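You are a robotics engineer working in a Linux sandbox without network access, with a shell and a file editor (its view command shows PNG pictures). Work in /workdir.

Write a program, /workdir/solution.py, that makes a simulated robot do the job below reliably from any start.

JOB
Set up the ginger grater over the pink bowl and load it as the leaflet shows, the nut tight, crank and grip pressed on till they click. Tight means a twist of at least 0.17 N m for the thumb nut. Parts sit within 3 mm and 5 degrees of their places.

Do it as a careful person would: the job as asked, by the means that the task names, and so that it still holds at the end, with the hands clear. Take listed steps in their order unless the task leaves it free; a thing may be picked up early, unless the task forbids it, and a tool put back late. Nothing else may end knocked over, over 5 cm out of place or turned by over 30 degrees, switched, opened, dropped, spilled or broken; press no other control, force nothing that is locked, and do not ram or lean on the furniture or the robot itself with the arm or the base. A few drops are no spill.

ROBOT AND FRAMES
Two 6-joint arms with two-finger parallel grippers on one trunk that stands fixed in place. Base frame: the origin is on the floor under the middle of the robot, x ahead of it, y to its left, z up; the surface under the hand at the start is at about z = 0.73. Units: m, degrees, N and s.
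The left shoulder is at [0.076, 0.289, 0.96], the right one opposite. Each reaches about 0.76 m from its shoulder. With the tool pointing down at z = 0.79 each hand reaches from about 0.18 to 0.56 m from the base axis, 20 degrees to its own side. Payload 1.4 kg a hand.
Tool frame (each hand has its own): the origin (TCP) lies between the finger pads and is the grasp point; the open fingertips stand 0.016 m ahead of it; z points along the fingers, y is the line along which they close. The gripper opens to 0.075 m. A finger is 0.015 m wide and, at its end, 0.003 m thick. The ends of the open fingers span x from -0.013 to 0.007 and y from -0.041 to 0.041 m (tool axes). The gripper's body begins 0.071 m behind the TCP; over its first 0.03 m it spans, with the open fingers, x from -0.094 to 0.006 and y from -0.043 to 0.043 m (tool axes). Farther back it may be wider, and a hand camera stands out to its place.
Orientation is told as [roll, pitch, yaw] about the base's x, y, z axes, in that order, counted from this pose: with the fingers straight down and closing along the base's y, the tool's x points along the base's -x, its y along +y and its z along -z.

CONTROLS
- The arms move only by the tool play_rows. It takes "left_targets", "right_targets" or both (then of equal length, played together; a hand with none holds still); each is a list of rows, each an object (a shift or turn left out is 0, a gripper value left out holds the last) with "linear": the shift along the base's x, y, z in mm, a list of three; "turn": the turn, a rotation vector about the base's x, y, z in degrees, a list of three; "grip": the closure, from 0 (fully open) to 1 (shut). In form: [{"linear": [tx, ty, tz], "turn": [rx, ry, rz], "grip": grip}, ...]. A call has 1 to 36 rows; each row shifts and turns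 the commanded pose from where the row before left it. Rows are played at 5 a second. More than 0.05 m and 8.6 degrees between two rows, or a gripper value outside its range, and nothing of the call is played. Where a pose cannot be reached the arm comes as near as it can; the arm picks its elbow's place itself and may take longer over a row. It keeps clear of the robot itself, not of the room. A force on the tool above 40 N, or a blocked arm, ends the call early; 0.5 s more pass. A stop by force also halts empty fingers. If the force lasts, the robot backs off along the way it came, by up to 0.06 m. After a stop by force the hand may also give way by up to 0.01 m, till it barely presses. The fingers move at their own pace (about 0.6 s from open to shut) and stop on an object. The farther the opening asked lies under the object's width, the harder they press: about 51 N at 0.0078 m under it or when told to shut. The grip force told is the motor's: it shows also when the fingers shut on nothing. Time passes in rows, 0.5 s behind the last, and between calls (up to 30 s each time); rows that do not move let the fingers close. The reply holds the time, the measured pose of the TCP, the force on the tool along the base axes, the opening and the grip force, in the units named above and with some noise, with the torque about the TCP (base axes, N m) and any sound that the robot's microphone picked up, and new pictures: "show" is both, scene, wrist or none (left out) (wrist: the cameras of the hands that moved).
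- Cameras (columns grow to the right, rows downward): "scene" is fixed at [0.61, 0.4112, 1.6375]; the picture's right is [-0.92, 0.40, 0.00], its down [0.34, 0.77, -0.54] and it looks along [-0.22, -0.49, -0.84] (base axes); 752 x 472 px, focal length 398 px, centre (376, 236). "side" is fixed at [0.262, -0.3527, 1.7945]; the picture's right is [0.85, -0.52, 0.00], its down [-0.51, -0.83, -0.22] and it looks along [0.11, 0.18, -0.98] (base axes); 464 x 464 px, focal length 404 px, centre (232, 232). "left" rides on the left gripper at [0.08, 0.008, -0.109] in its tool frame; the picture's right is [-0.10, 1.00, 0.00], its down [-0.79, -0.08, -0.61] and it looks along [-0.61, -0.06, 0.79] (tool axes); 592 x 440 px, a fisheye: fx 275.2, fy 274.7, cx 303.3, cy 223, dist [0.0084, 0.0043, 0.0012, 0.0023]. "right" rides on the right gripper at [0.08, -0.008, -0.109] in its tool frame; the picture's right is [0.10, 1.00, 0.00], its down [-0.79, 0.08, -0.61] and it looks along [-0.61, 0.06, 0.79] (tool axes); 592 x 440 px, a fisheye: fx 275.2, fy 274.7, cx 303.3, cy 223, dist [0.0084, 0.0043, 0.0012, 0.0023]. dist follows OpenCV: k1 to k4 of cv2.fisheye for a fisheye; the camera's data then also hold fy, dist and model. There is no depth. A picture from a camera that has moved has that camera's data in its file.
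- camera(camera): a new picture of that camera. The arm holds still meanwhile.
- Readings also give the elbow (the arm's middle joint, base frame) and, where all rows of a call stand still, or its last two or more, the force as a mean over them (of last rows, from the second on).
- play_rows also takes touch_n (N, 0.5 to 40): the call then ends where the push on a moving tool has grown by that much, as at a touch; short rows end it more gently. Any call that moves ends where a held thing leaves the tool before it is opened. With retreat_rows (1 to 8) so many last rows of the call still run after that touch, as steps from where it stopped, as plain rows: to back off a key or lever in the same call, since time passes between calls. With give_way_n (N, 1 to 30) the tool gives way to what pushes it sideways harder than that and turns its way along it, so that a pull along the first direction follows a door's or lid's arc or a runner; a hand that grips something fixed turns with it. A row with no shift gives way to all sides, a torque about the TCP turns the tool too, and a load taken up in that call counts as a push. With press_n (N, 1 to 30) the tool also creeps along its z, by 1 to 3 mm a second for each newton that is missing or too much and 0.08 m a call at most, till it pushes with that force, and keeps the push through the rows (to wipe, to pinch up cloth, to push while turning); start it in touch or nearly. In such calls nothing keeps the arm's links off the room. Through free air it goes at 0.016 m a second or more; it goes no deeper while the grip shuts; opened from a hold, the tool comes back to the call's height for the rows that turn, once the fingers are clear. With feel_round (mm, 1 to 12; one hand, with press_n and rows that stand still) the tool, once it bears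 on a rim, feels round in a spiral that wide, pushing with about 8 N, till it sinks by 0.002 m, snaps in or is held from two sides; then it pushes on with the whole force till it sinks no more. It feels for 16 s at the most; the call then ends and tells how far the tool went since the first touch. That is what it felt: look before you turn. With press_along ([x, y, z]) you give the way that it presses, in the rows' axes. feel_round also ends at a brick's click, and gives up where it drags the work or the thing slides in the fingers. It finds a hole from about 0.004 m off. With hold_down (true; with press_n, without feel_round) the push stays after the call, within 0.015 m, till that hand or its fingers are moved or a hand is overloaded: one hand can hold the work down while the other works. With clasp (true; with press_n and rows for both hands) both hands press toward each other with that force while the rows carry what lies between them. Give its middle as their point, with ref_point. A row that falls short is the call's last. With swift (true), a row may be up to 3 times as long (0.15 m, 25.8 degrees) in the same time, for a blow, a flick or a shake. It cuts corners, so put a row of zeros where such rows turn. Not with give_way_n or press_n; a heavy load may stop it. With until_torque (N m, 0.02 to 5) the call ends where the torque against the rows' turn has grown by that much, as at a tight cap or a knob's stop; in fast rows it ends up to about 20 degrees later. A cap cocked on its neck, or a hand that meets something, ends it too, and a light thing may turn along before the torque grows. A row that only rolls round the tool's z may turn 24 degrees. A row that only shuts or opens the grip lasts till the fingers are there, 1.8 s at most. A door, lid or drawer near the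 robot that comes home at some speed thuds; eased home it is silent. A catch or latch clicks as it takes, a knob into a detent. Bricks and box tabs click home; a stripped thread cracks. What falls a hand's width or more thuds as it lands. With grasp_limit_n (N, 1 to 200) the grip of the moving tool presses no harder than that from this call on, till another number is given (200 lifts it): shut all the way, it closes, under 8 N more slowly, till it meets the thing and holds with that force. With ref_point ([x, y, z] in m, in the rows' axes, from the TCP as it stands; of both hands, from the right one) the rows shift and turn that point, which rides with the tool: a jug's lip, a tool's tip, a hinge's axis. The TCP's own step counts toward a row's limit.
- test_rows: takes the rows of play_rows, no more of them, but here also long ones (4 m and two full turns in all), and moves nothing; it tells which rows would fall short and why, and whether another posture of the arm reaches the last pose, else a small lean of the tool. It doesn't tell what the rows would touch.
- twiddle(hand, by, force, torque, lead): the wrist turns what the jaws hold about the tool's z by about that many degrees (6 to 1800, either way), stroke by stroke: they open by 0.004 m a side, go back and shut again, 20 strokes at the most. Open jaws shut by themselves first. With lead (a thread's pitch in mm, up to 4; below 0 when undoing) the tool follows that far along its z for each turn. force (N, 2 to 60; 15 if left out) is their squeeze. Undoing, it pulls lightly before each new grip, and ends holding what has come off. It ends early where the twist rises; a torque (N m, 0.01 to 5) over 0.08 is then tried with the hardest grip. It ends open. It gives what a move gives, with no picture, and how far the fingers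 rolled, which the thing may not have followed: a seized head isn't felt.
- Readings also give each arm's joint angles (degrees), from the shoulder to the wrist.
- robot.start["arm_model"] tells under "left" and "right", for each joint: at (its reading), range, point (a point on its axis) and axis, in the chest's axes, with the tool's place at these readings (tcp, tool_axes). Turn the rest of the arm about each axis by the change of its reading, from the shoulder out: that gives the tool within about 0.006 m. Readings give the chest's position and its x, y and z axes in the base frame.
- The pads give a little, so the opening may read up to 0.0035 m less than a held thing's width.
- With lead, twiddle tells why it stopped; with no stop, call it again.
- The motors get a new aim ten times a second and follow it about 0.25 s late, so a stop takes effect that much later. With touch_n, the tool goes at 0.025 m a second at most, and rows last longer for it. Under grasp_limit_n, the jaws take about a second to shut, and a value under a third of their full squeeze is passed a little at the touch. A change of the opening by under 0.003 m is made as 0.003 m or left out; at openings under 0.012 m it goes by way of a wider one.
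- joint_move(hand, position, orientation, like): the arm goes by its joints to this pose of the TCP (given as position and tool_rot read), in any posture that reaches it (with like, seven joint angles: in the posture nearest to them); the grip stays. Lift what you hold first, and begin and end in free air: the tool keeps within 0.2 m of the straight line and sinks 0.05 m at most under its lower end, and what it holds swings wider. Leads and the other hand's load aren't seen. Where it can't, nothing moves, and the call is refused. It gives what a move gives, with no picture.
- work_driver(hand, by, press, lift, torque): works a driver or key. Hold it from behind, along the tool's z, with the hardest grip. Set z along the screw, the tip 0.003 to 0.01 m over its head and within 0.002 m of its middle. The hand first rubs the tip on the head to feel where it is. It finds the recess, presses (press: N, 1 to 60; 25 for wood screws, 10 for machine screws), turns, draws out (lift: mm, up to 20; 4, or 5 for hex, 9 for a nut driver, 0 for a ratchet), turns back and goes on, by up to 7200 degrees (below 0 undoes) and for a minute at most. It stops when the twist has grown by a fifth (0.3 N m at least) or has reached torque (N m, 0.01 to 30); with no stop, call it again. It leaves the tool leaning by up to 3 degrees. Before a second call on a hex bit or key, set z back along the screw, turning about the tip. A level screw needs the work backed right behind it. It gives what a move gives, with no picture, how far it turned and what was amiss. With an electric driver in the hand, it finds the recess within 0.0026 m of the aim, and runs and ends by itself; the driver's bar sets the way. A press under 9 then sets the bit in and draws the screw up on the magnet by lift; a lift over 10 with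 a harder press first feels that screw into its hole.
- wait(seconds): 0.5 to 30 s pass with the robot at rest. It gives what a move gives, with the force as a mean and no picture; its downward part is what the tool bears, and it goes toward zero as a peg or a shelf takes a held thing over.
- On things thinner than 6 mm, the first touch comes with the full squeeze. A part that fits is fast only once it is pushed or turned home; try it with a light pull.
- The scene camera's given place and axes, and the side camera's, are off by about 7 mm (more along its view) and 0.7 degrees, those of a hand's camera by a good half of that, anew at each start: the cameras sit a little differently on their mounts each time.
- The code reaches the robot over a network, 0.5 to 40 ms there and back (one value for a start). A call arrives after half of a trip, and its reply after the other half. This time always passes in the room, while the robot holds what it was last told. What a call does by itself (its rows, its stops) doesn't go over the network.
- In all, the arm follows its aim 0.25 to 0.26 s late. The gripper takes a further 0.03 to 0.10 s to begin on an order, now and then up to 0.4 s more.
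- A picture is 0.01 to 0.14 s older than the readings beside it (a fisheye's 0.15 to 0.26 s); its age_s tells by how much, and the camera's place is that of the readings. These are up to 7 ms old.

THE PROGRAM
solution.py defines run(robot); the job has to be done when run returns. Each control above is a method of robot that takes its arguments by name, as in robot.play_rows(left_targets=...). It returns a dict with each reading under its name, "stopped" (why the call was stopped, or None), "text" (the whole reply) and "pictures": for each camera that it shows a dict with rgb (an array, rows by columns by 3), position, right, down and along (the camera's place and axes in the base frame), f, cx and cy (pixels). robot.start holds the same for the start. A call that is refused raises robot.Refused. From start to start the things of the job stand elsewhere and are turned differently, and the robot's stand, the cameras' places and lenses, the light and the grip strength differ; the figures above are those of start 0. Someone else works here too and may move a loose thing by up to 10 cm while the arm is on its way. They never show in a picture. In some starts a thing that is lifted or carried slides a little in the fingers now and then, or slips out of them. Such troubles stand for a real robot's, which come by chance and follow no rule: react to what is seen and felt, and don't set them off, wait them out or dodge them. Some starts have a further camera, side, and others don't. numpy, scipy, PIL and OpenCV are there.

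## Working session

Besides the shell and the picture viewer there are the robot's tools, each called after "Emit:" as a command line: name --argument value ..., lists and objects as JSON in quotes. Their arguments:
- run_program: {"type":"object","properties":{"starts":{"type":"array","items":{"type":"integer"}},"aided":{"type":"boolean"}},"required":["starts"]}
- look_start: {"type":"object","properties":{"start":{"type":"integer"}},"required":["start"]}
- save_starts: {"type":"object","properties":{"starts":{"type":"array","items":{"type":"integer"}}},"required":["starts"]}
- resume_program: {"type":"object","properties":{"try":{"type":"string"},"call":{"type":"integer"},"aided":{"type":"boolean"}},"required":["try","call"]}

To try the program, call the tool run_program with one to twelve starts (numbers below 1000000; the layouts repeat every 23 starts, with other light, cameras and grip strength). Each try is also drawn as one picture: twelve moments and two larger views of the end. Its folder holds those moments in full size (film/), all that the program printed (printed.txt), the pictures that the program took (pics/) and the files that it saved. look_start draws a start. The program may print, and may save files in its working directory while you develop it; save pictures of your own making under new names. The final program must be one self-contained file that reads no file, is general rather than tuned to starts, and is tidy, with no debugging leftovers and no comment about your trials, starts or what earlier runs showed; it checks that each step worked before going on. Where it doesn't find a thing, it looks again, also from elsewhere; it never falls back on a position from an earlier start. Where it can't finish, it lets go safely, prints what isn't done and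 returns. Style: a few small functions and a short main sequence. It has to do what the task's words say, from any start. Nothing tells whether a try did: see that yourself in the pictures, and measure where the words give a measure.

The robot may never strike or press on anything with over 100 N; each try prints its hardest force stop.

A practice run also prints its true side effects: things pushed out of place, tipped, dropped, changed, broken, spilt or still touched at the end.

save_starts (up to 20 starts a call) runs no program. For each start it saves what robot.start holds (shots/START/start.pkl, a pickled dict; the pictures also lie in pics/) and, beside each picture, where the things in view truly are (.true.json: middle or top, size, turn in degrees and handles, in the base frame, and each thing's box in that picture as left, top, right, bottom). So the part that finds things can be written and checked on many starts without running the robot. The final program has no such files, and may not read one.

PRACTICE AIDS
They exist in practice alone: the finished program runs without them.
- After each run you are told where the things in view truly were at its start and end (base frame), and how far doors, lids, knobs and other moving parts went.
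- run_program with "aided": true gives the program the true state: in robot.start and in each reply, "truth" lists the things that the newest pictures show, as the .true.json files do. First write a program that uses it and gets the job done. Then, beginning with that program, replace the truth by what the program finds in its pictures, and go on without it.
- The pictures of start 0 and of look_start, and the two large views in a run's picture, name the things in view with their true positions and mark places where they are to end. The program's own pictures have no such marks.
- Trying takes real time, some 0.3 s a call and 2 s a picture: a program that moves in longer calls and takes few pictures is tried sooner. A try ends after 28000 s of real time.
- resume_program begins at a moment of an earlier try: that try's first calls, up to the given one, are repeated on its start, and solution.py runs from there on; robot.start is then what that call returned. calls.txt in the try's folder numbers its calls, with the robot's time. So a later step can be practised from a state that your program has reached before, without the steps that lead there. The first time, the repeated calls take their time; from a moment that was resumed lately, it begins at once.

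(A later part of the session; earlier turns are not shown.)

View /workdir/runs/059_start140/film.png

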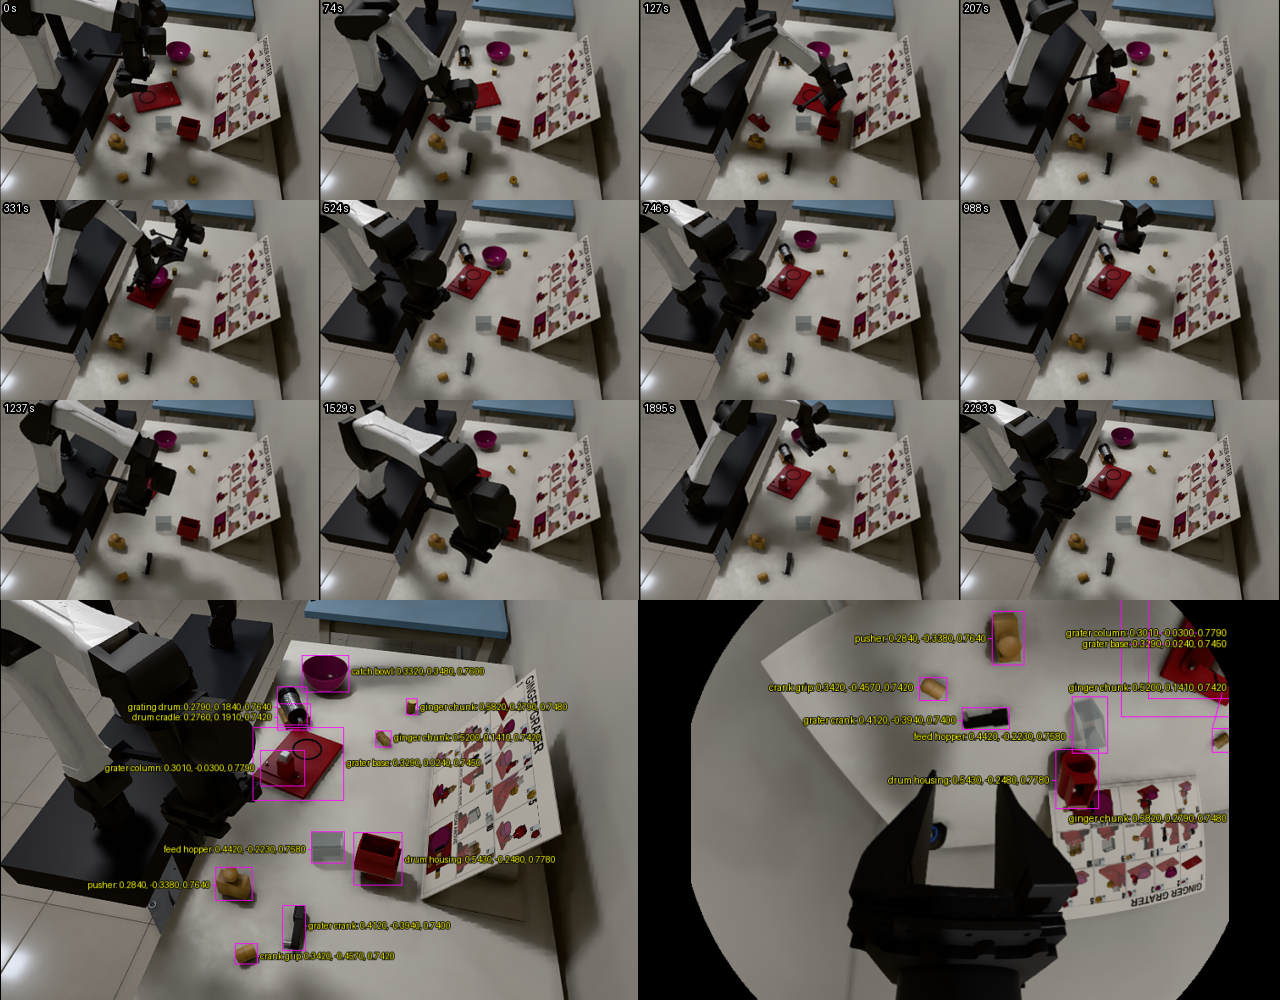

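```bash
cd /workdir; X='set_jaws' C=260 ./L 059_start140 255 308 | uniq | head -90; cat src/60_arm*
```

```text
 0 STEP finding the parts
 0 > travel left [20. -10. 110. 65. 0. 0.]
 255 see l nut 0.90 56 d [0. 0. -0.3 0. -0.1 0.] sd 1.07
 259 see l nut 0.89 48 d [-0.3 0.1 0.4 -0.4 -1.7 0.] sd 1.72
 259 > start_nut left _
 259 > travel left [-66. 46. 80.1 49.3 -3.6 56.1]
 263 > enter left _ 5.30
 264 grp l base 0.71 289 d [3.9 1. -0.2 0.1 -1.2 -0.3] sd 6.23
 264 see l base 0.87 109 d [0. 0.1 0.9 -0. -0.1 -0.2] sd 2.10
 264 see l nut 0.82 41 d [0.1 -0. -0.1 -0.1 -0.7 -0.] sd 0.80
 264 > frame_mouth left _
 264 > travel right [4.1 32.7 122.5 22.4 47.4 -6.4]
 266 grp r base 0.77 281 d [4. -3.2 -1.2 -0.4 -0.6 0.2] sd 7.36
 266 see r base 0.90 166 d [-0.3 0.1 0.1 -0.1 0.3 0.3] sd 1.77
 266 see r nut 0.70 21 d [0.5 0.2 0.3 0.1 0.1 -0.] sd 1.14
 267 grp r base 0.76 277 d [1.1 -0.1 0.2 0.1 -0.3 -0.2] sd 0.72
 267 see r base 0.92 173 d [-0.1 0.1 -0.1 -0.2 0.1 0.1] sd 0.68
 270 grp l base 0.68 276 d [-1.3 -0. -1.3 -0.1 -0.5 0.2] sd 0.95
 270 see l base 0.94 106 d [-1.1 0. -0.6 0. 0.1 0.2] sd 0.88
 270 see l nut 0.85 43 d [0.2 0.1 0.1 0. -0.4 -0.] sd 0.51
 271 grp r base 0.75 262 d [1.2 -0.2 0.4 0.1 -0.3 -0.1] sd 0.52
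 271 see r base 0.91 161 d [-0. 0.2 -0. -0.1 0. 0.1] sd 0.51
 271 see r nut 0.71 22 d [-0.1 0.2 -0. 0.1 -0. -0.] sd 0.65
 274 grp l base 0.70 277 d [-0.1 0.9 0. -0. -0.6 0.] sd 0.67
 274 see l base 0.91 101 d [-0.1 0.8 0.6 0.1 -0.1 0.1] sd 0.64
 274 see l nut 0.89 46 d [0.2 0.1 0.1 0.2 -0.3 -0.] sd 0.42
 275 grp r base 0.74 254 d [1.2 -0.3 0.4 0.1 -0.2 -0.1] sd 0.44
 275 see r base 0.93 159 d [0. 0.1 -0.1 -0.1 0. 0.1] sd 0.43
 275 see r nut 0.69 20 d [-0.2 0.1 -0.1 0. 0. -0.] sd 0.57
 277 miss [-0.2 -0.2 10.8 0. -0.1 0.1]
 279 slid 0.48 of 5.46 F 3.18
 279 miss [-1.3 -1.4 10.3 -0.4 0.2 -0.1]
 285 miss [0. -0.3 12.1 -0.1 -0. 1.2]
 289 slid 6.49 of 6.83 F 2.24
 289 miss [0.8 0.1 5.6 -0.3 -0.4 1.3]
 290 > travel right [-20. -10. 110. 65. 0. 0.]
 291 > twist left [274. -68.8 752.5 -0.2 0. 25.] 55 4
 292 !! play_rows None left : row 5 (row 5: the arm would meet the robot's body; short by 0.0 m and 4.0 degrees)
 292 SETBACK the robot was in its own way
 292 > put_aside left ..
 292 > set_down left [386. 153.1 730. 0. 0. 135.6]
 292 > travel left [-25.1 36.5 100.9 35.5 -3.9 1.4]
 293 SETBACK the robot was in its own way
 293 > put_aside left ..
 293 > set_down left [378.1 159.9 730. 0. 0. -48.3]
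 293 > travel left [-25. 34.7 104. 34.3 -4.1 5.3]
 295 SETBACK the left arm was held up
 295 > put_aside left ..
 295 > set_down left [352.8 163.8 730. 0. 0. -75.9]
 295 > travel left [-25.8 30.4 111.4 31.1 -4. 2.1]
 296 !! play_rows None heard: thud
 298 see l nut 0.22 11 d [0.2 -0.1 0. 0.1 0.1 -0.] sd 0.47
 304 slid 0.51 of 16 F 7.56
 304 > let_go left _
 307 LAG [-0.1 0.3 4.8]
 307 > fetch nut _
 307 > inspect nut
 307 > travel left [-10.9 34.4 108.2 22.1 -9.1 6.]
# ---------------------------------------------------------------- moving the arms

MOUNT = {"left": from_step([80.2, 7.94, -108.6, -28.45, -31.37, 91.77]),
         "right": from_step([80.1, -7.85, -108.6, -30.56, -27.72, 81.11])}
PLAY = np.array([0.15, 0.2, 0.2, 0.7, 0.7, 0.7])
FRICTION = np.array([0.1, 0.3, 0.25, 0.2, 0.15, 0.15])


class Arm(Frame):
    """The frame of a tool. The soft joints have an aim and a reading, and truly stand an error off the reading."""

    def __init__(self, world, side):
        super().__init__(Frame(world, shift(*SHOULDER[side]), spread(4, 0.7)), EYE, spread(1, 1, 1, 2.2, 2.2, 2.7))
        self.side, self.error, self.camera = side, np.zeros(6), Frame(self, MOUNT[side], spread(0))
        self.aim = self.read = self.reading()
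        self.busy, self.pinch, self.mishaps = False, 0.0, np.zeros((0, 6))
        self.follow()

    def reading(self):
        roll, pitch, yaw = self.world.reply[self.side + "_tool_rot"]
        position = np.multiply(self.world.reply[self.side + "_position"], 1000)
        return joints_for(self.side, shift(*position) @ turn("z", yaw) @ turn("y", pitch) @ turn("x", roll) @ turn("y", 180))

    def follow(self):
        before, self.read, self.width = self.read, self.reading(), self.world.reply[self.side + "_width"] * 1000
        self.loosen(spread(*PLAY) * min(abs(self.read - before).max() / 60, 1))
        self.correct(0)

    def own_slopes(self):
        return joint_slopes(self.side, self.read + self.error)

    def correct(self, step):
        self.error = self.error + step
        self.place = shift(*-SHOULDER[self.side]) @ links(self.side, self.read + self.error)[-1]

    def links(self, joints):
        return self.parent.pose @ shift(*-SHOULDER[self.side]) @ np.array(links(self.side, joints + self.error))

    def joints_for(self, tool):
        return joints_for(self.side, shift(*SHOULDER[self.side]) @ inv(self.parent.pose) @ tool) - self.error

    def strain(self, joints, force, point=(0, 0, 10)):
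        """How far the aim has to lead the joints for a point of the tool to push with a force."""
        *frames, tool = self.links(joints)
        point = tool[..., :3, :3] @ point + tool[..., :3, 3]
        return np.stack([(np.cross(point - frame[..., :3, 3], force) * frame[..., :3, axis]).sum(-1)
                         for frame, axis in zip(frames, (2, 1, 1, 1, 2, 0))], -1) / STIFFNESS

    def sag(self, joints):
        return self.strain(joints, (0, 0, self.held.kind.weight if self.held else 0))

    @property
    def push(self):
        """The force that the tool exerts, beyond bearing its load."""
        slopes, lead = self.strain(self.read, np.eye(3)), self.aim - self.read - self.sag(self.read)
        return np.linalg.lstsq((slopes / FRICTION).T, lead / FRICTION, rcond=None)[0]

    @property
    def lag(self):
        return norm((self.links(self.aim - self.sag(self.read))[-1] - self.pose)[:3, 3])

    def shun(self):
        self.mishaps = np.vstack([self.mishaps, self.read])

    def dread(self, joints):
        """How often something went wrong near each set of joint angles."""
        return (cdist(joints * (2, 2, 2, 1, 1, 1), self.mishaps * (2, 2, 2, 1, 1, 1), "chebyshev") < 24).sum(1)

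    def fingers(self):
        return [(FINGER, np.diag([1, side, 1, 1]) @ shift(y=self.width / 2)) for side in (1, -1)]

    @property
    def held(self):
        return next((thing for thing in self.world.things if thing.parent is self), None)


def note(world, reply):
    """Takes in what a move gave."""
    world.reply = reply
    world.clicked |= "snap" in reply["text"] or "click" in reply["text"]
    for arm in world.arms:
        arm.follow()
        if reply["stopped"] or f"{arm.side} hand out of reach" in reply["text"]:
            arm.aim = arm.read
    for arm in world.arms:
        if arm.held and arm.pinch and (arm.width < max(0.4 * arm.pinch, arm.pinch - 4) or "left the tool" in reply["text"]):
            feel_slip(arm, arm.held)
    if reply["stopped"]:
        raise Setback(f"a move was stopped: {reply['stopped']}")


def feel_slip(arm, thing):
    """Shuts the jaws anew to feel whether a thing that has slid is still between them."""
    least, arm.pinch = min(0.4 * arm.pinch, 2), 0.0
    set_jaws(arm, 0, thing.kind.squeeze)
    if arm.width < least:
        lose(thing)
        raise Setback(f"the {thing.name} slipped out of the fingers")
    arm.pinch = arm.width
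    thing.loosen(spread(6, 10))
    raise Setback(f"the {thing.name} slid in the fingers")


def rows_for(arm, path):
    tools = links(arm.side, path)[-1]
    return [dict(linear=(b - a)[:3, 3].tolist(), turn=to_step(b @ inv(a))[3:].tolist()) for a, b in zip(tools, tools[1:])]


def play(paths):
    """Takes the aim of one arm, or of both, along a path of joint angles."""
    world = next(iter(paths)).world
    rows = {arm: rows_for(arm, np.array([arm.aim, *path])) for arm, path in paths.items()}
    for first in range(0, max(map(len, rows.values())), 36):
        reply = world.robot.play_rows(**{arm.side + "_targets": rows[arm][first:first + 36] for arm in rows})
        for arm, path in paths.items():
            arm.aim = path[:first + 36][-1]
        note(world, reply)
        if "would meet" in world.reply["text"]:
            arm.shun()
            raise Blocked("the robot was in its own way")


def drive(aims, pace=1.0, still=0):
    """Moves the aim of one arm, or of both, straight to new joint angles."""
    rough = [row for arm, aim in aims.items() for row in rows_for(arm, np.linspace(arm.aim, aim, 9))]
    count = int(8 * max(max(norm(row["linear"]) / 32, norm(row["turn"]) / 6.4) for row in rough) / pace) + 1
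    shares = np.minimum(np.arange(1, count + still + 1) / count, 1)
    shares -= 0.04 * np.sin(2 * np.pi * shares) + 0.015 * np.sin(4 * np.pi * shares)
    play({arm: arm.aim + np.outer(shares, aim - arm.aim) for arm, aim in aims.items()})


def set_jaws(arm, width, squeeze=200):
    rows = [dict(grip=float(np.clip(1 - width / 75, 0, 1))), {}]
    note(arm.world, arm.world.robot.play_rows(**{arm.side + "_targets": rows}, grasp_limit_n=squeeze))


def ease(arm, aim, pace):
    """Moves the aim, and takes it back if the tool meets something."""
    drive({arm: aim}, pace)
    if norm(arm.push) > 8 and arm.lag > 5:
        drive({arm: arm.read + arm.sag(arm.read)})
        arm.shun()
        raise Blocked(f"the {arm.side} hand met something")


def nudge(arm, tool):
    """Moves the aim by nearly as much as the tool is off a pose."""
    ease(arm, arm.aim + 0.8 * (arm.joints_for(tool) - arm.read), 0.25)


def slide(arm, way, length, push, stride=4):
    """Moves the tool along a line, pushing harder where it sticks. Tells how far it got."""
    start, trim, gone, force = arm.pose, arm.aim - arm.read, 0.0, 0.0
    while force <= push and gone < length:
        goal = arm.joints_for(shift(*way * min(gone + stride, length + 1.5)) @ start)
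        drive({arm: goal + trim + arm.strain(goal, force * way)}, 0.15)
        before, gone = gone, (arm.pose - start)[:3, 3] @ way
        force = force + 1.5 if gone - before < 1.2 else max(force - 1.5, 0) if gone - before > 1.5 * stride else force
    return gone


def settle(arm, tool, tolerance=0.8, tries=4):
    for _ in range(tries):
        miss = to_step(inv(tool) @ arm.pose)
        if norm(miss[:3]) < tolerance and norm(miss[3:]) < 1.5 * tolerance:
            return
        nudge(arm, tool)


def glide(arm, tool, pace=0.3):
    """A short, straight move through free air."""
    goal = np.clip(arm.joints_for(tool), LOWEST - 1, HIGHEST + 1)
    ease(arm, goal + arm.sag(goal) + FRICTION * np.tanh((goal - arm.read) / 0.3), pace)


def photograph(arm):
    return View(arm.world.robot.camera(camera=arm.side)["pictures"][arm.side], arm.camera)


def calibrate_camera(arm):
    """Finds how the camera sits on the hand from its picture of the open fingers."""
    view, guess = photograph(arm), inv(MOUNT[arm.side])
    doubt = carry(MOUNT[arm.side]) @ spread(4, 4, 6, 0.3, 0.3, 0.3) @ carry(MOUNT[arm.side]).T
    fits = [fit(view, arm.fingers(), guess, doubt, shift(z=z) @ guess, 24, reaches=(8, 4, 2, 2)) for z in (-10, -5, 0, 5, 10)]
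    arm.camera.place, arm.lens = inv(max(fits, key=lambda found: found.merit).pose), view
```

```bash
cd /workdir; cat src/65_plan* src/15_kin*; cat dev/t_mv.py
```

```text
# ---------------------------------------------------------------- keeping clear

def finger_balls():
    for z in (14.6, 9, 2, -7, -18, -32, -50):
        radius = np.interp(z, (-58, -40, -14.5, 12.5), (11.5, 8.3, 3.2, 1.4))
        for x in np.linspace(radius - 5.6 - 0.8 * max(12.5 - z, 0), 8 - radius, 4):
            yield from ((x, radius, z, radius, 0.5), (x, -radius, z, radius, -0.5))


HAND_BALLS = np.array([*finger_balls(), *((x, y, -73, 18, 0) for x in (-80, -56, -32, -8) for y in (-29, 0, 29)),
                       (20, 0, -135, 12, 0), (50, 0, -128, 10, 0), (84, 0, -113, 21, 0), (-44, 0, -112, 32, 0), (-44, 0, -166, 38, 0),
                       (-15, 29, -54, 9, 0.5), (-15, -29, -54, 9, -0.5)])
ARM_BALLS = [(1, (0, 0, 170), 42), (1, (0, 0, 264), 52), *((2, (x, 0, 55), 45) for x in (60, 120, 180)),
             (3, (0, 0, 0), 50), (3, (70, 0, 66), 38), (3, (30, 0, 50), 38)]
TRUNK = Shape([box((-200, 154), both(440), (805, 880)), *(lathe([(860, 62), (1005, 62)], shift(60, y)) for y in (300, -300))])
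FAR = 40.0


def hand_balls(tools, widths):
    centres = HAND_BALLS[:, :3] + np.multiply.outer(widths, np.outer(HAND_BALLS[:, 4], (0, 1, 0)))
    return at(tools, centres), HAND_BALLS[:, 3]


def arm_balls(arm, joints, widths, load=None):
    """Centres and radii of balls that fill the arm, and what it carries, at each set of joint angles."""
    frames = arm.links(joints)
    balls = [(at(frames[link], [centre]), [radius]) for link, centre, radius in ARM_BALLS] + [hand_balls(frames[-1], widths)]
    if load:
        balls.append((at(frames[-1] @ load.place, load.kind.skin), np.full(len(load.kind.skin), 2)))
    return np.concatenate([centres for centres, _ in balls], -2), np.concatenate([radii for _, radii in balls])


def gap_to(placed, centres, radii):
    """For each set of balls, the least gap to any of the placed shapes."""
    points, sizes = centres.reshape(-1, 3), np.resize(radii, centres.size // 3)
    gaps = np.full(len(points), FAR)
    for shape, pose in placed:
        middle, reach = at(pose, shape.middle), abs(pose[:3, :3]) @ shape.half + FAR
        near = np.flatnonzero((abs(points[:, 0] - middle[0]) < reach[0] + sizes) & (abs(points[:, 1] - middle[1]) < reach[1] + sizes))
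        local = at(inv(pose), points[near])
        gap = norm(np.maximum(abs(local - shape.middle) - shape.half, 0))
        close = gap - sizes[near] < 25
        gap[close] = np.maximum(gap[close], shape.gap(local[close]))
        gaps[near] = np.minimum(gaps[near], gap - sizes[near])
    return gaps.reshape(centres.shape[:-1]).min(-1)


def obstacles(world, *ignored):
    return [(TRUNK, EYE)] + [(t.shape, t.pose) for t in world.things if t.known and t not in ignored]


def fence_gap(world, centres, radii):
    """How far each set of balls stays within a funnel round the robot and the parts; other things may stand beyond it."""
    inside = np.vstack([[(-300, -650), (-300, 650), (330, -480), (330, 480), (500, 0)], world.table,
                        *(t.middle[:2] for t in world.things if t.known > 1 and not len(world.table))])
    planes = ConvexHull(inside).equations
    beyond = (centres[..., :2] @ planes[:, :2].T + planes[:, 2]).max(-1)
    return (20 + 0.45 * (centres[..., 2] - TABLE) - beyond - radii).min(-1)


def gap_to_arm(arm, joints, centres, radii):
    others, sizes = arm_balls(arm, np.array(joints), arm.width)
    apart = [(cdist(centres.reshape(-1, 3), other) - sizes).min(1).reshape(len(centres), -1) for other in others]
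    return (apart - radii).min((0, 2)) - 10


def clearance(arm, joints, booked=()):
    """For each set of joint angles, how far the arm and its load stay from everything, and from where the other arm will be."""
    centres, radii = arm_balls(arm, joints, arm.width, arm.held)
    return np.min([gap_to(obstacles(arm.world, arm.held), centres, radii), gap_to_arm(arm.other, [arm.other.read, *booked], centres, radii),
                   (centres[..., 2] - radii).min(1) - TABLE, fence_gap(arm.world, centres, radii) + 20], 0)


def waypoints(arm, ends):
    """Joint angles over the two ends of a way, and round about the line between them."""
    chance = arm.world.chance
    lifts = shift(*chance.uniform(20, 160, 50) * chance.normal((0, 0, 1), (0.3, 0.3, 0), (50, 3)).T)
    lifted = arm.joints_for(lifts @ np.tile(arm.links(ends)[-1], (25, 1, 1)) @ shift(z=-chance.exponential(25, 50)))
    between = ends[0] + chance.uniform(-0.2, 1.2, (300, 1)).clip(0, 1) * (ends[1] - ends[0])
    between += chance.uniform(3, 35, (300, 1)) * chance.normal((0, -0.5, 0, 0, 0, 0), 1, (300, 6))
    return np.clip(np.vstack([lifted, between]), LOWEST + 3, HIGHEST - 3)


def route(arm, goal, margin=24):
    """Joint angles to pass through on the way to the goal."""
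    ends = np.array([arm.read, goal])
    tight = clearance(arm, ends)

    def free(path):
        return clearance(arm, path) >= np.minimum((tight - 3 + margin / 40 * cdist(path, ends, "chebyshev")).min(1), margin)

    nodes = waypoints(arm, ends)
    nodes = np.vstack([ends, nodes[free(nodes)][:130]])
    lengths, tried = cdist(nodes, nodes) + 15, set()
    for _ in range(500):
        cost, toward = dijkstra(lengths, indices=1, return_predecessors=True)
        if np.isinf(cost[0]):
            break
        stops = [0]
        while stops[-1] != 1:
            stops.append(toward[stops[-1]])
        for a, b in zip(stops, stops[1:]):
            if (a, b) not in tried and not free(np.linspace(nodes[a], nodes[b], 4 + int(norm(nodes[a] - nodes[b]) / 2.5))).all():
                lengths[[a, b]] += 3
                lengths[a, b] = lengths[b, a] = np.inf
                break
            tried.add((a, b))
        else:
            return nodes[stops[1:]]
    if margin < 10:
        raise Blocked(f"the {arm.side} arm has no free way")
    return route(arm, goal, margin - 8)


def travel(arm, goal):
    """Goes round all things to new joint angles. An empty arm in free air shows where its aim truly is."""
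    if arm.busy and not arm.held:
        raise Blocked(f"the {arm.side} hand holds on to something")
    for joints in route(arm, goal):
        drive({arm: joints + arm.sag(joints)}, 0.4 if arm.held else 1, still=1)
        if abs(arm.read - joints).max() > 5 and arm.lag > 10:
            drive({arm: arm.read})
            arm.shun()
            raise Blocked(f"the {arm.side} arm was held up")
    if not arm.held:
        arm.aim = arm.read + np.clip(arm.aim - arm.read, -1.5 * FRICTION, 1.5 * FRICTION)


def rest(arm):
    joints = np.array([math.copysign(20, SHOULDER[arm.side][1]), -10, 110, 65, 0, 0])
    if abs(arm.read - joints).max() > 3 and not arm.busy:
        travel(arm, joints)


def viewpoints(arm, target, things, across, nearest, booked):
    """Joint angles from which the arm's camera sees much of the things, looking across the given directions; best first."""
    low, high, chance = np.array([-180, 110, -180, nearest, -30, -35]), np.array([180, 180, 180, nearest + 200, -8, 35]), arm.world.chance

    def rate(draws):
        bearing, lean, roll, distance, up, aside = (low + (high - low) * draws).T
        eyes = (shift(*target) @ turn("z", bearing) @ turn("y", lean) @ turn("z", roll)
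                @ shift(z=-distance) @ turn("x", up) @ turn("y", aside))
        joints = arm.joints_for(eyes @ inv(arm.camera.place))
        marks = sum(1.5 * np.log(norm(np.cross(unit(target - eyes[:, :3, 3]), way)) + 0.1) for way in across)
        marks = marks - np.log(distance) - norm(joints - arm.read) / 400 - arm.dread(joints) - 99
        fine = slack(joints) > 4
        marks[fine] += 99 + np.minimum(clearance(arm, joints[fine], booked) - 24, 0)
        return marks, joints, eyes

    def seen(eye):
        lines = [visible_lines(arm.lens, [(t.shape, EYE)], inv(eye) @ t.pose, blockers_for(eye, [t], [arm.other])) for t in things]
        return sum(np.log(weights.sum() + 1) for *_, weights, _ in lines)

    draws = chance.uniform(0, 1, (4000, 6))
    draws = draws[np.argsort(-rate(draws)[0])[:30]]
    for scale in np.geomspace(0.15, 0.04, 8):
        tries = np.clip(draws + np.linspace(0, scale, 16)[:, None, None] * chance.normal(0, (0.4, 1, 0.4, 2, 3, 3), (16, 30, 6)), 0, 1)
        draws = tries[rate(tries.reshape(-1, 6))[0].reshape(16, 30).argmax(0), np.arange(30)]
    found = [(mark + seen(eye), joints) for mark, joints, eye in zip(*rate(draws)) if mark > -14]
    return [joints for _, joints in sorted(found, key=lambda pair: -pair[0])]


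def point_camera(arm, target, things=(), across=(), nearest=150, booked=()):
    for joints in viewpoints(arm, target, things, across, nearest, booked)[:5]:
        with contextlib.suppress(Blocked):
            return travel(arm, joints)
    raise Blocked(f"the {arm.side} camera finds no place to look from")


# ---------------------------------------------------------------- the arms' geometry

SHOULDER = {"left": np.array([60.0, 300, 960]), "right": np.array([60.0, -300, 960])}
LOWEST, HIGHEST = np.array([-110, -60, 24, -86, -84, -116]), np.array([110, 114, 165, 86, 84, 116])
STIFFNESS = np.radians([86, 86, 86, 10.8, 10.8, 10.8]) * 1000


def links(side, joints):
    """The frames of the six links and of the tool."""
    a = np.moveaxis(joints, -1, 0)
    steps = [shift(*SHOULDER[side]) @ turn("z", a[0]), shift(20) @ turn("y", a[1]), shift(z=264) @ turn("y", a[2] - 90),
             shift(245, 0, 60) @ turn("y", a[3]), shift(74) @ turn("z", a[4]), turn("x", a[5]),
             turn("y", 90) @ shift(44, 0, 166.3)]
    return list(itertools.accumulate(steps, np.matmul))


def joints_for(side, tool):
    """The joint angles for tool poses, whatever their limits; the elbow comes out straight where the arm is too short."""
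    wrist = tool[..., :3, 3] - tool[..., :3, :3] @ (44, 0, 166.3) - SHOULDER[side]
    heading = np.arctan2(wrist[..., 1], wrist[..., 0])
    ahead = np.cos(heading) * tool[..., 0, 2] + np.sin(heading) * tool[..., 1, 2]
    aside = np.cos(heading)[..., None] * tool[..., 1, :3] - np.sin(heading)[..., None] * tool[..., 0, :3]
    pitch = np.arctan2(-tool[..., 2, 2], ahead)
    out, up = norm(wrist[..., :2]) - 20 - 74 * np.cos(pitch), wrist[..., 2] + 74 * np.sin(pitch)
    upper, fore = 264, math.hypot(245, 60)
    bend = np.arccos(np.clip((out ** 2 + up ** 2 - upper ** 2 - fore ** 2) / (2 * upper * fore), -1, 1))
    lean = np.arctan2(out, up) - np.arctan2(fore * np.sin(bend), upper + fore * np.cos(bend))
    elbow = bend + math.atan2(60, 245)
    return np.degrees(np.stack([heading, lean, elbow, pitch - lean - elbow + np.pi / 2,
                                np.arcsin(np.clip(aside[..., 2], -1, 1)), np.arctan2(aside[..., 0], aside[..., 1])], -1))


def slack(joints):
    """How far the joints are from their nearest limit."""
    return np.minimum(joints - LOWEST, HIGHEST - joints).min(-1)


def joint_slopes(side, joints):
    """The tool's step, in its own axes, for a degree of each joint."""
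    *frames, tool = links(side, joints)
    return np.array([carry(inv(tool) @ frame)[:, axis] for frame, axis in zip(frames, (5, 4, 4, 4, 5, 3))]).T


"""t_mv.py run from to"""
from load import *
d=glob.glob('/workdir/runs/'+sys.argv[1])[0]; R=pickle.load(open(d+'/rec.pkl','rb'))
np.set_printoptions(precision=1,suppress=True,linewidth=200)
for n,side,a0,r0,a1,r1,t in R[2]:
    if int(sys.argv[2])<=n<=int(sys.argv[3]): print(n,side[0],a1.round(),'d',r1-a1,'tcp',links(side,r1)[-1][:3,3].round(),(links(side,r1)[-1]-links(side,a1)[-1])[:3,3],round(t,1))
```

```bash
cd /workdir/dev; python3 t_mv.py 059_start140 288 298; cd ..; grep -h "would meet" runs/05[5-9]*/log.txt | cut -c1-250 | head -20; grep -l "would meet" runs/*/log.txt; grep -n "would meet" runs/059_start140/calls.txt | head; sed -n 290,298p runs/059_start140/calls.txt | cut -c1-300; cat dev/build.py; cat dev/load.py
```

```text
288 l [-65.  48.  82.  45.  -5.  56.] d [-0.2 -0.6 -0.1  0.4  0.5 -0.4] tcp [263. -92. 786.] [ 0.1 -0.4  4.9] 452.6
289 l [-65.  48.  82.  44.  -5.  56.] d [-0.1 -0.7 -0.   0.5  0.5 -0.4] tcp [263. -92. 786.] [0.7 0.2 5.6] 453.3
290 l [-65.  47.  82.  45.  -5.  55.] d [-0.1  0.  -0.2  0.5  0.  -0.3] tcp [264. -92. 786.] [-0.9  1.   0.5] 454.1
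291 r [-20. -10. 110.  65.   0.   0.] d [ 0.1  0.2  0.1 -0.5  0.4  0.1] tcp [ 293. -383.  992.] [ 2.6  0.9 -0.8] 457.0
294 l [-61.  16.  86.  66.   0.  64.] d [-0.2  5.4  4.5 -3.8 -4.7  1.6] tcp [261. -15. 925.] [-13.9  -4.1 -55.7] 464.4
295 l [-62.  22.  90.  62.  -5.  66.] d [-1.3  1.7  2.7 -2.2 -4.7  0.4] tcp [240. -22. 901.] [-21.7  -6.4 -23.5] 465.4
296 l [-28.  24. 108.  34.  -3.  11.] d [-0.2 -0.2  1.2 -0.9 -0.4  0.3] tcp [377. 124. 837.] [-4.1 -0.8 -3.3] 473.2
297 l [-26.  30. 111.  31.  -4.   2.] d [-0.1 -0.1  0.9 -1.4 -0.5  0.7] tcp [360. 143. 787.] [-0.6 -1.2 -2.4] 475.2
1460   !! play_rows None right : row 2 (row 2: the arm would meet the robot's body; short by 0.002 m and 7.0 degrees)
 184    !! play_rows None left : row 1 (row 1: the arm would meet the robot's body; short by 0.006 m and 0.0 degrees)
 292   !! play_rows None left : row 5 (row 5: the arm would meet the robot's body; short by 0.0 m and 4.0 degrees)
runs/014_start14/log.txt
runs/019_start14/log.txt
runs/032_start14/log.txt
runs/047_start6/log.txt
runs/058_start123/log.txt
runs/058_start127/log.txt
runs/059_start140/log.txt
290 454.1 s play_rows
291 457.0 s play_rows
292 458.6 s play_rows
293 460.0 s play_rows
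294 464.4 s play_rows
295 465.4 s play_rows
296 473.2 s play_rows
297 475.2 s play_rows
298 475.2 s camera
"""build.py [dev main] [run snap]"""
import glob,sys,pickle,base64,zlib
src=''.join(open(f).read() for f in sorted(glob.glob('/workdir/src/[0-9]*.py')))
if len(sys.argv)>1:
    res=None
    if len(sys.argv)>2:
        d=glob.glob(f'/workdir/runs/{sys.argv[2]}')[0]; n,b=pickle.load(open(d+'/rec.pkl','rb'))[1][sys.argv[3]]
        res=(n,base64.b64encode(zlib.compress(b)).decode(),int(sys.argv[3])); print('resume',d,'call',n)
    src+=f'\n_RESUME={res!r}\n'+open('/workdir/dev/hooks.py').read()+open(f'/workdir/dev/{sys.argv[1]}.py').read()
open('/workdir/solution.py','w').write(src.rstrip()+'\n'); compile(src,'s','exec')
import glob,pickle,sys,time,os,json
os.system('rm -f /workdir/v/a.png')
_src=''.join(open(f).read() for f in sorted(glob.glob('/workdir/src/[0-8]*.py')))
open('/tmp/_lib.py','w').write(_src)
exec(compile(_src,'/tmp/_lib.py','exec'))
np.set_printoptions(precision=2,suppress=True,linewidth=170)
def sheet(ims,w,f='/workdir/v/a.png'):
    ims=list(ims)
    while len(ims)%w: ims.append(np.zeros_like(ims[0]))
    cv2.imwrite(f,np.vstack([np.hstack(ims[i:i+w]) for i in range(0,len(ims),w)]))
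def overlay(view,items,n=500,pad=8,gamma=.7,roi=None,blockers=(),text=''):
    px=[visible_lines(view,g,p,blockers)[1] for g,p in items]
    a=np.vstack(px) if roi is None else roi
    if len(a)==0: a=np.array([[0,0],[591,439.]])
    c=(a.min(0)+a.max(0))/2; s=(a.max(0)-a.min(0)).max()+2*pad; k=n/s
    M=np.array([[-k,0,n/2+k*c[0]],[0,-k,n/2+k*c[1]]])
    im=cv2.warpAffine(view.rgb,M,(n,n),flags=cv2.INTER_CUBIC).astype(np.float32)
    im=np.ascontiguousarray((np.clip(im/max(np.percentile(im,99.5),1),0,1)**gamma*255).astype(np.uint8)[...,::-1])
    for q,col in zip(px,[(0,255,0),(255,255,0),(255,0,0),(0,255,255)]*5):
        for u in q@M[:,:2].T+M[:,2]: cv2.circle(im,(int(u[0]*16),int(u[1]*16)),14,col,-1,cv2.LINE_AA,4)
    cv2.putText(im,text,(3,14),0,.45,(255,60,0),1,cv2.LINE_AA)
    return im
def pics(run): return pickle.load(open(glob.glob(f'/workdir/runs/{run}/pics.pkl')[0],'rb'))
def tru(p,name):
    t=[t for t in p['truth'] if name in t['name']]
    return t[-1] if t else None
```

```bash
cd /workdir; grep -n '^ *29[1-6] ' runs/059_start140/log.txt | cut -c1-400; grep -n '!!' -B8 -A8 dev/hooks.py | head -80; cat dev/m.py
```

```text
394: 291  > twist left [274. -68.8 752.5 -0.2 0. 25. ] 55 4
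395: 292   !! play_rows None left : row 5 (row 5: the arm would meet the robot's body; short by 0.0 m and 4.0 degrees)
396: 292   SETBACK the robot was in its own way
397: 292 > put_aside left ..
398: 292  > set_down left [386. 153.1 730. 0. 0. 135.6]
399: 292   > travel left [-25.1 36.5 100.9 35.5 -3.9 1.4]
400: 293    SETBACK the robot was in its own way
401: 293 > put_aside left ..
402: 293  > set_down left [378.1 159.9 730. 0. 0. -48.3]
403: 293   > travel left [-25. 34.7 104. 34.3 -4.1 5.3]
404: 295    SETBACK the left arm was held up
405: 295 > put_aside left ..
406: 295  > set_down left [352.8 163.8 730. 0. 0. -75.9]
407: 295   > travel left [-25.8 30.4 111.4 31.1 -4. 2.1]
408: 296    !! play_rows None heard: thud
22-            if old and 'ginger' not in t['name'] and t['name'] not in held and t['name'] not in _D.was and norm(min(old,key=norm))>2.3: log('MOVED',t['name'],min(old,key=norm))
23-            (_D.was.add if t['name'] in held else _D.was.discard)(t['name'])
24-        for t in r.get('truth') or []: _D.truth[t['name']]=[u for u in r['truth'] if u['name']==t['name']]
25-        _D.now=r.get('truth') or []
26-    def __getattr__(s,k):
27-        def f(**kw):
28-            _D.n+=1; r=getattr(s.r,k)(**kw); s.keep(r); _D.k+=k=='camera'
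29-            x=[l for l in r['text'].split('\n') if l and not l.startswith(('stops so','left_','right_','chest','t:','left joints','right joints'))]
30:            if k not in('camera','test_rows') and (x or r['stopped']) and (_D.n>_D.last+12 or 'reach' not in r['text']): _D.last=_D.n; log('!!',k,str(r['stopped']),' | '.join(x).replace('hand out of reach, approached as far as the arm can','').replace('(1 is at the shoulder)',''))
31-            return r
32-        return f
33-_o={}
34-def _trace(name,result=False):
35-    g=globals().get(name)
36-    if g is None: return
37-    _o[name]=g
38-    def f(*a,**k):

_pd=plan_drags
def plan_drags(w,b):
    r=_pd(w,b); log('plan',w.base.pose[:2,3],yaw_of(w.base.pose),*[(p,round(s[-1].real),round(s[-1].imag),round(np.angle(h[-1],deg=True))) for p,s,h in r[0]],r[1]); return r
_attempt,_steps=attempt,steps
_STOP=None
def attempt(w,name,step,arg):
    log('STEP',name); ok=_attempt(w,name,step,arg)
    if step is survey: log(*[f'{t.name[:4]} {t.known:.1f}/{t.lead:.2f}' for t in w.loose])
    if not ok: snap(w,'x')
    if ok: snap(w,str([s[0] for s in _steps(w)].index(name)))
    return ok and name!=_STOP
def steps(w):
    _D.world=w
    if _RESUME: restore(w,_RESUME[1])
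    return _steps(w)[_RESUME[2]+1 if _RESUME else 0:]
run=harness(run)
```

```bash
cd /workdir/dev; sed -n 38,200p hooks.py | cut -c1-220; cat > t_trunk.py <<'E'
from load import *
np.set_printoptions(precision=0,suppress=True,linewidth=200)
class A:
    def __init__(s,side): s.side=side
    def links(s,j): return np.array(links(s.side,j))
for d in sorted(glob.glob('/workdir/runs/05[5789]_*')):
    try: R=pickle.load(open(d+'/rec.pkl','rb'))
    except Exception as e: continue
    out=[]
    for side in ('left','right'):
        rec=[(n,r1) for n,s,a0,r0,a1,r1,t in R[2] if s==side]+[(n-1,r0) for n,s,a0,r0,a1,r1,t in R[2] if s==side]
        J=np.array([r for n,r in rec]); c,r=arm_balls(A(side),J,30)
        g=TRUNK.gap(c.reshape(-1,3)).reshape(len(J),-1)-r
        g[:,:2]=99
        i=g.min(1).argmin(); out.append((round(g[i].min()),side,rec[i][0],J[i],g[i].argmin(),c[i,g[i].argmin()]))
    ev=[l.split()[0] for l in open(d+'/log.txt') if 'own way' in l]
    b=min(out,key=lambda o:o[0])
    if b[0]<32 or ev: print(d[-12:],*b,ev)
E
python3 t_trunk.py
```

```text
    def f(*a,**k):
        log('>',name,*a); _D.depth+=1
        try:
            r=g(*a,**k)
            if result: log('=',r)
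            return r
        except Setback as e:
            if not hasattr(e,'told'): e.told=1; log('SETBACK',e)
            raise
        finally: _D.depth-=1
    globals()[name]=f
_NAMES=dict(base='grater base',bowl='catch bowl',column='grater column',housing='drum housing',drum='grating drum',hopper='feed hopper',ginger='ginger chunk',second_ginger='ginger chunk',pusher='pusher',nut='thumb nut',c
def _shape_name(s,w): return 'FINGER' if s is FINGER else 'PALM' if s is PALM else next(t.name for t in w.things if t.shape is s)
_vi=View.__init__
def _vinit(s,*a): _vi(s,*a); s.k=_D.k
View.__init__=_vinit
_drive=drive
def drive(aims,*a,**k):
    b={x:(x.aim,x.read) for x in aims}; _drive(aims,*a,**k)
    for x in aims: _D.moves.append((_D.n,x.side,*b[x],x.aim,x.read,x.world.reply['t']))
_observe=observe
def observe(view,thing,*a,**k):
    w=thing.world; g=inv(view.camera.pose)@thing.pose; sl=thing.slopes_from(view.camera); S=sl@w.doubt@sl.T
    bl=[(_shape_name(s,w),p) for s,p in blockers_for(view.camera.pose,[thing],w.arms)]
    r=_observe(view,thing,*a,**k); d=to_step(inv(g)@r.pose); cam=getattr(view.camera.parent,'side','scene')
    if not a: _D.rec.append(dict(n=_D.n,k=view.k,cam=cam,name=thing.name,guess=g,pose=r.pose,score=r.score,support=r.support,doubt=S,blockers=bl))
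    e=[thing.middle-np.array(t['centre'])*1000 for t in _D.now if t['name']==_NAMES.get(thing.name)]
    log('grp' if a else 'see',cam[0],thing,r.score,int(r.support),'d',d,'sd',np.sqrt(abs(np.diag(S)))[:3].max(),*(['err',min(e,key=norm)] if e else []))
    return r
def true_pose(thing,t):
    mid=shift(*np.array(t['centre'])*1000); n=thing.name; R=thing.rests[0].copy(); z=R[2,3]; R[:3,3]=0
    P=mid@turn('z',t['yaw']+dict(drum=180,grip=180).get(n,0))@R@shift(*-thing.shape.middle); P[2,3]=TABLE+z
    return P
def from_truth(w):
    for th in w.things:
        ts=_D.truth.get(_NAMES[th.name]); i=int(th.name=='second_ginger')
        if ts and len(ts)>i and not th.known: th.put(w,true_pose(th,ts[i]),spread(2,2,.3,.5,.5,3)); th.known=2.; th.lead=1.
def snap(w,tag):
    ix={id(f):i for i,f in enumerate(w.frames)}
    st=[{k:(ix.get(id(v),-1) if k=='parent' else v) for k,v in f.__dict__.items() if k=='parent' or isinstance(v,(np.ndarray,np.floating,float,bool,int,np.bool_))} for f in w.frames]
    _D.snaps[tag]=(_D.n,_pk.dumps((st,w.doubt,{k:v for k,v in w.__dict__.items() if isinstance(v,np.ndarray) and k!='doubt'}))); log('SNAP',tag,'cpu',_tm.process_time()-_D.t0,'t',w.reply['t'])
def restore(w,blob):
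    st,w.doubt,more=_pk.loads(_zl.decompress(_b64.b64decode(blob))); w.__dict__.update(more)
    for f,d in zip(w.frames,st):
        f.__dict__.update(d); f.parent=w if d['parent']<0 else w.frames[d['parent']]
    for a in w.arms: a.lens=photograph(a)
def harness(body):
    def run(robot):
        _D.f=open('log.txt','w'); _D.n=_RESUME[0] if _RESUME else 0
        try: body(_Spy(robot))
        except Exception as e: log('CRASH',e if isinstance(e,Setback) else _tb.format_exc()); print('CRASH',repr(e)[:200])
        finally: log('END cpu',_tm.process_time()-_D.t0); _pk.dump((_D.rec,_D.snaps,_D.moves,_D.k),open('rec.pkl','wb'))
    return run
for _n in 'take_hold pick let_go fetch enter insert travel set_jaws confirm frame_mouth inspect find scan set_down press_crank drag clear_away put_aside start_nut tighten back_drum lose rake wobble drop_in'.split(): _tra
for _n in 'twist crank_angle'.split(): _trace(_n,True)
_haul0=haul
def haul(arm,moves,way):
    _D.hauling=1; p=arm.pose
    try: _haul0(arm,moves,way)
    finally: _D.hauling=0; log('hauled',(arm.pose-p)[:3,3],'of',moves[-1],'align',abs(arm.pose[:3,1]@way),'w',arm.width,'F',wrench(arm)[:3])
_slide=slide
def slide(arm,way,length,push,*a,**k):
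    r=_slide(arm,way,length,push,*a,**k); log('slid',r,'of',length,'F',wrench(arm)[:3]@way); return r
_miss=Seat.miss.fget
def _lmiss(s):
    m=_miss(s)
    if getattr(_D,'mn',0)!=_D.n: log('miss',m)
    _D.mn=_D.n; return m
Seat.miss=property(_lmiss)
def wrench(a):
    T=links(a.side,a.read)[-1]; J=np.kron(np.eye(2),T[:3,:3])@joint_slopes(a.side,a.read); J[:3]=np.degrees(J[:3])
    return np.linalg.solve(J.T,STIFFNESS*(a.aim-a.read))/np.repeat([1,100],3)
_ease=ease
def ease(arm,aim,pace):
    try: _ease(arm,aim,pace)
    finally:
        if norm(arm.push)>4: log('LAG',arm.push)
055_start100 24 right 1184 [-22.  36. 156. -28.  74. 115.] 5 [ 228. -368.  922.] []
055_start101 25 left 969 [-63.  15. 125.  25.  12.  21.] 73 [197.  39. 895.] []
055_start102 21 left 203 [-51.   9. 137.  20.  17.  15.] 78 [196. 207. 909.] []
055_start103 31 left 161 [-51.  12. 146. -22. -25.  42.] 64 [203.  -2. 919.] []
055_start104 21 left 173 [-59.  34. 110.  40.  -2.  64.] 64 [193. -17. 853.] []
055_start105 15 right 120 [ 15.  33. 131.  36.  -3. -11.] 78 [ 190. -292.  887.] []
055_start106 10 left 197 [-25.  27. 131.  33. -16. -52.] 78 [185. 117. 911.] []
055_start107 11 right 851 [ -2.  44. 128.  44.   9.  13.] 78 [ 186. -267.  889.] []
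055_start108 24 right 186 [ 51.  20. 112.  19.   5.  22.] 78 [199. -44. 924.] []
055_start109 29 left 1041 [-64.   7. 142.  -3.  31.  75.] 79 [215.  45. 941.] []
055_start110 15 left 151 [-67.  49.  88.  62.  16.  55.] 64 [187. -46. 830.] []
055_start111 27 left 676 [-56.  22. 146. -37.  -7.  85.] 80 [219.  64. 931.] []
057_start112 17 left 57 [  5.  21. 133.  38. -42.  24.] 78 [192. 315. 891.] []
057_start113 15 right 862 [ 67.  44. 103.  48. -38. -68.] 80 [207.  39. 905.] []
057_start114 26 left 750 [-63.  39. 108.  40.  15.  92.] 64 [198.   8. 828.] []
057_start115 16 left 809 [-65.  42. 111.  37.  40.  92.] 80 [208. -15. 892.] []
057_start116 18 left 1067 [-65.   6. 125.  44.  11.  14.] 55 [179.  86. 898.] []
057_start117 21 right 721 [-64.  23. 143.  11.  26. 107.] 67 [ 190. -479.  818.] []
057_start118 29 right 1240 [ 54.  30. 101.  29. -19.  51.] 78 [204.  29. 895.] []
057_start119 9 right 765 [-45.  15. 142.   8.  41. -47.] 78 [ 179. -470.  823.] []
057_start120 21 right 672 [ 68.  63.  77.  75. -57. -73.] 80 [213.  88. 868.] []
057_start121 17 right 882 [ 78.  29. 105.  33. -47. -13.] 75 [189.  40. 909.] []
057_start124 25 right 928 [ 69.  35. 107.  34. -40. -93.] 80 [194.  49. 943.] []
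058_start123 7 right 1464 [ 64.  51. 114.  40. -48. -50.] 80 [199. -17. 838.] ['1460', '1463']
058_start125 22 left 630 [-63.  38. 114.  38.  42.  50.] 80 [214.  -1. 906.] []
058_start126 29 left 144 [-51.   6. 141.   1. -13.  59.] 64 [201.  20. 912.] []
058_start127 17 left 182 [-57.  27. 115.  41.  -2.  75.] 64 [189.  13. 877.] ['184']
058_start128 12 right 260 [ 68.  52.  81.  47.   2. -60.] 66 [184. 127. 835.] []
058_start129 8 left 54 [-51.  26. 126.  36.   2.  11.] 78 [183. 190. 902.] []
058_start130 10 right 764 [ -1.  44. 128.  43.   9.  14.] 78 [ 185. -263.  887.] []
058_start131 27 left 736 [-53.   6. 144. -16. -20.  71.] 64 [193.   6. 925.] []
058_start133 26 left 681 [-71.  32. 108.  33.  35.  47.] 79 [212. -44. 915.] []
058_start134 25 left 239 [-62.  18. 127.   1.  -6.  36.] 64 [197. -72. 919.] []
059_start136 28 left 205 [-64.  12. 128.  -2. -10.  56.] 70 [198. -41. 926.] []
059_start137 28 left 1190 [-48.  16. 136.  18.  -7.  24.] 82 [191.  90. 836.] []
059_start139 24 right 498 [ 37.  15. 142.  -2.  -4.  73.] 78 [199. -46. 875.] []
059_start140 10 left 293 [-67.  44.  88.  43.  -4.  80.] 64 [ 182. -103.  864.] ['292', '293']
059_start141 28 left 339 [ -50.   22.  146.  -26.   13. -108.] 78 [203. -39. 878.] []
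059_start142 13 left 33 [-60.  39.  90.  34.  11. -32.] 78 [188. -30. 892.] []
059_start143 22 right 627 [ 70.  55.  78.  60. -50. -46.] 80 [214. 112. 917.] []
059_start144 17 right 528 [-45.  12. 138.  14.  18.   5.] 78 [ 192. -395.  885.] []
059_start146 14 left 678 [-58.  28. 122.  -7. -38.  70.] 64 [186. -69. 905.] []
059_start147 14 left 311 [-57.  31. 101.  29.  10. -26.] 78 [189.  13. 902.] []
```

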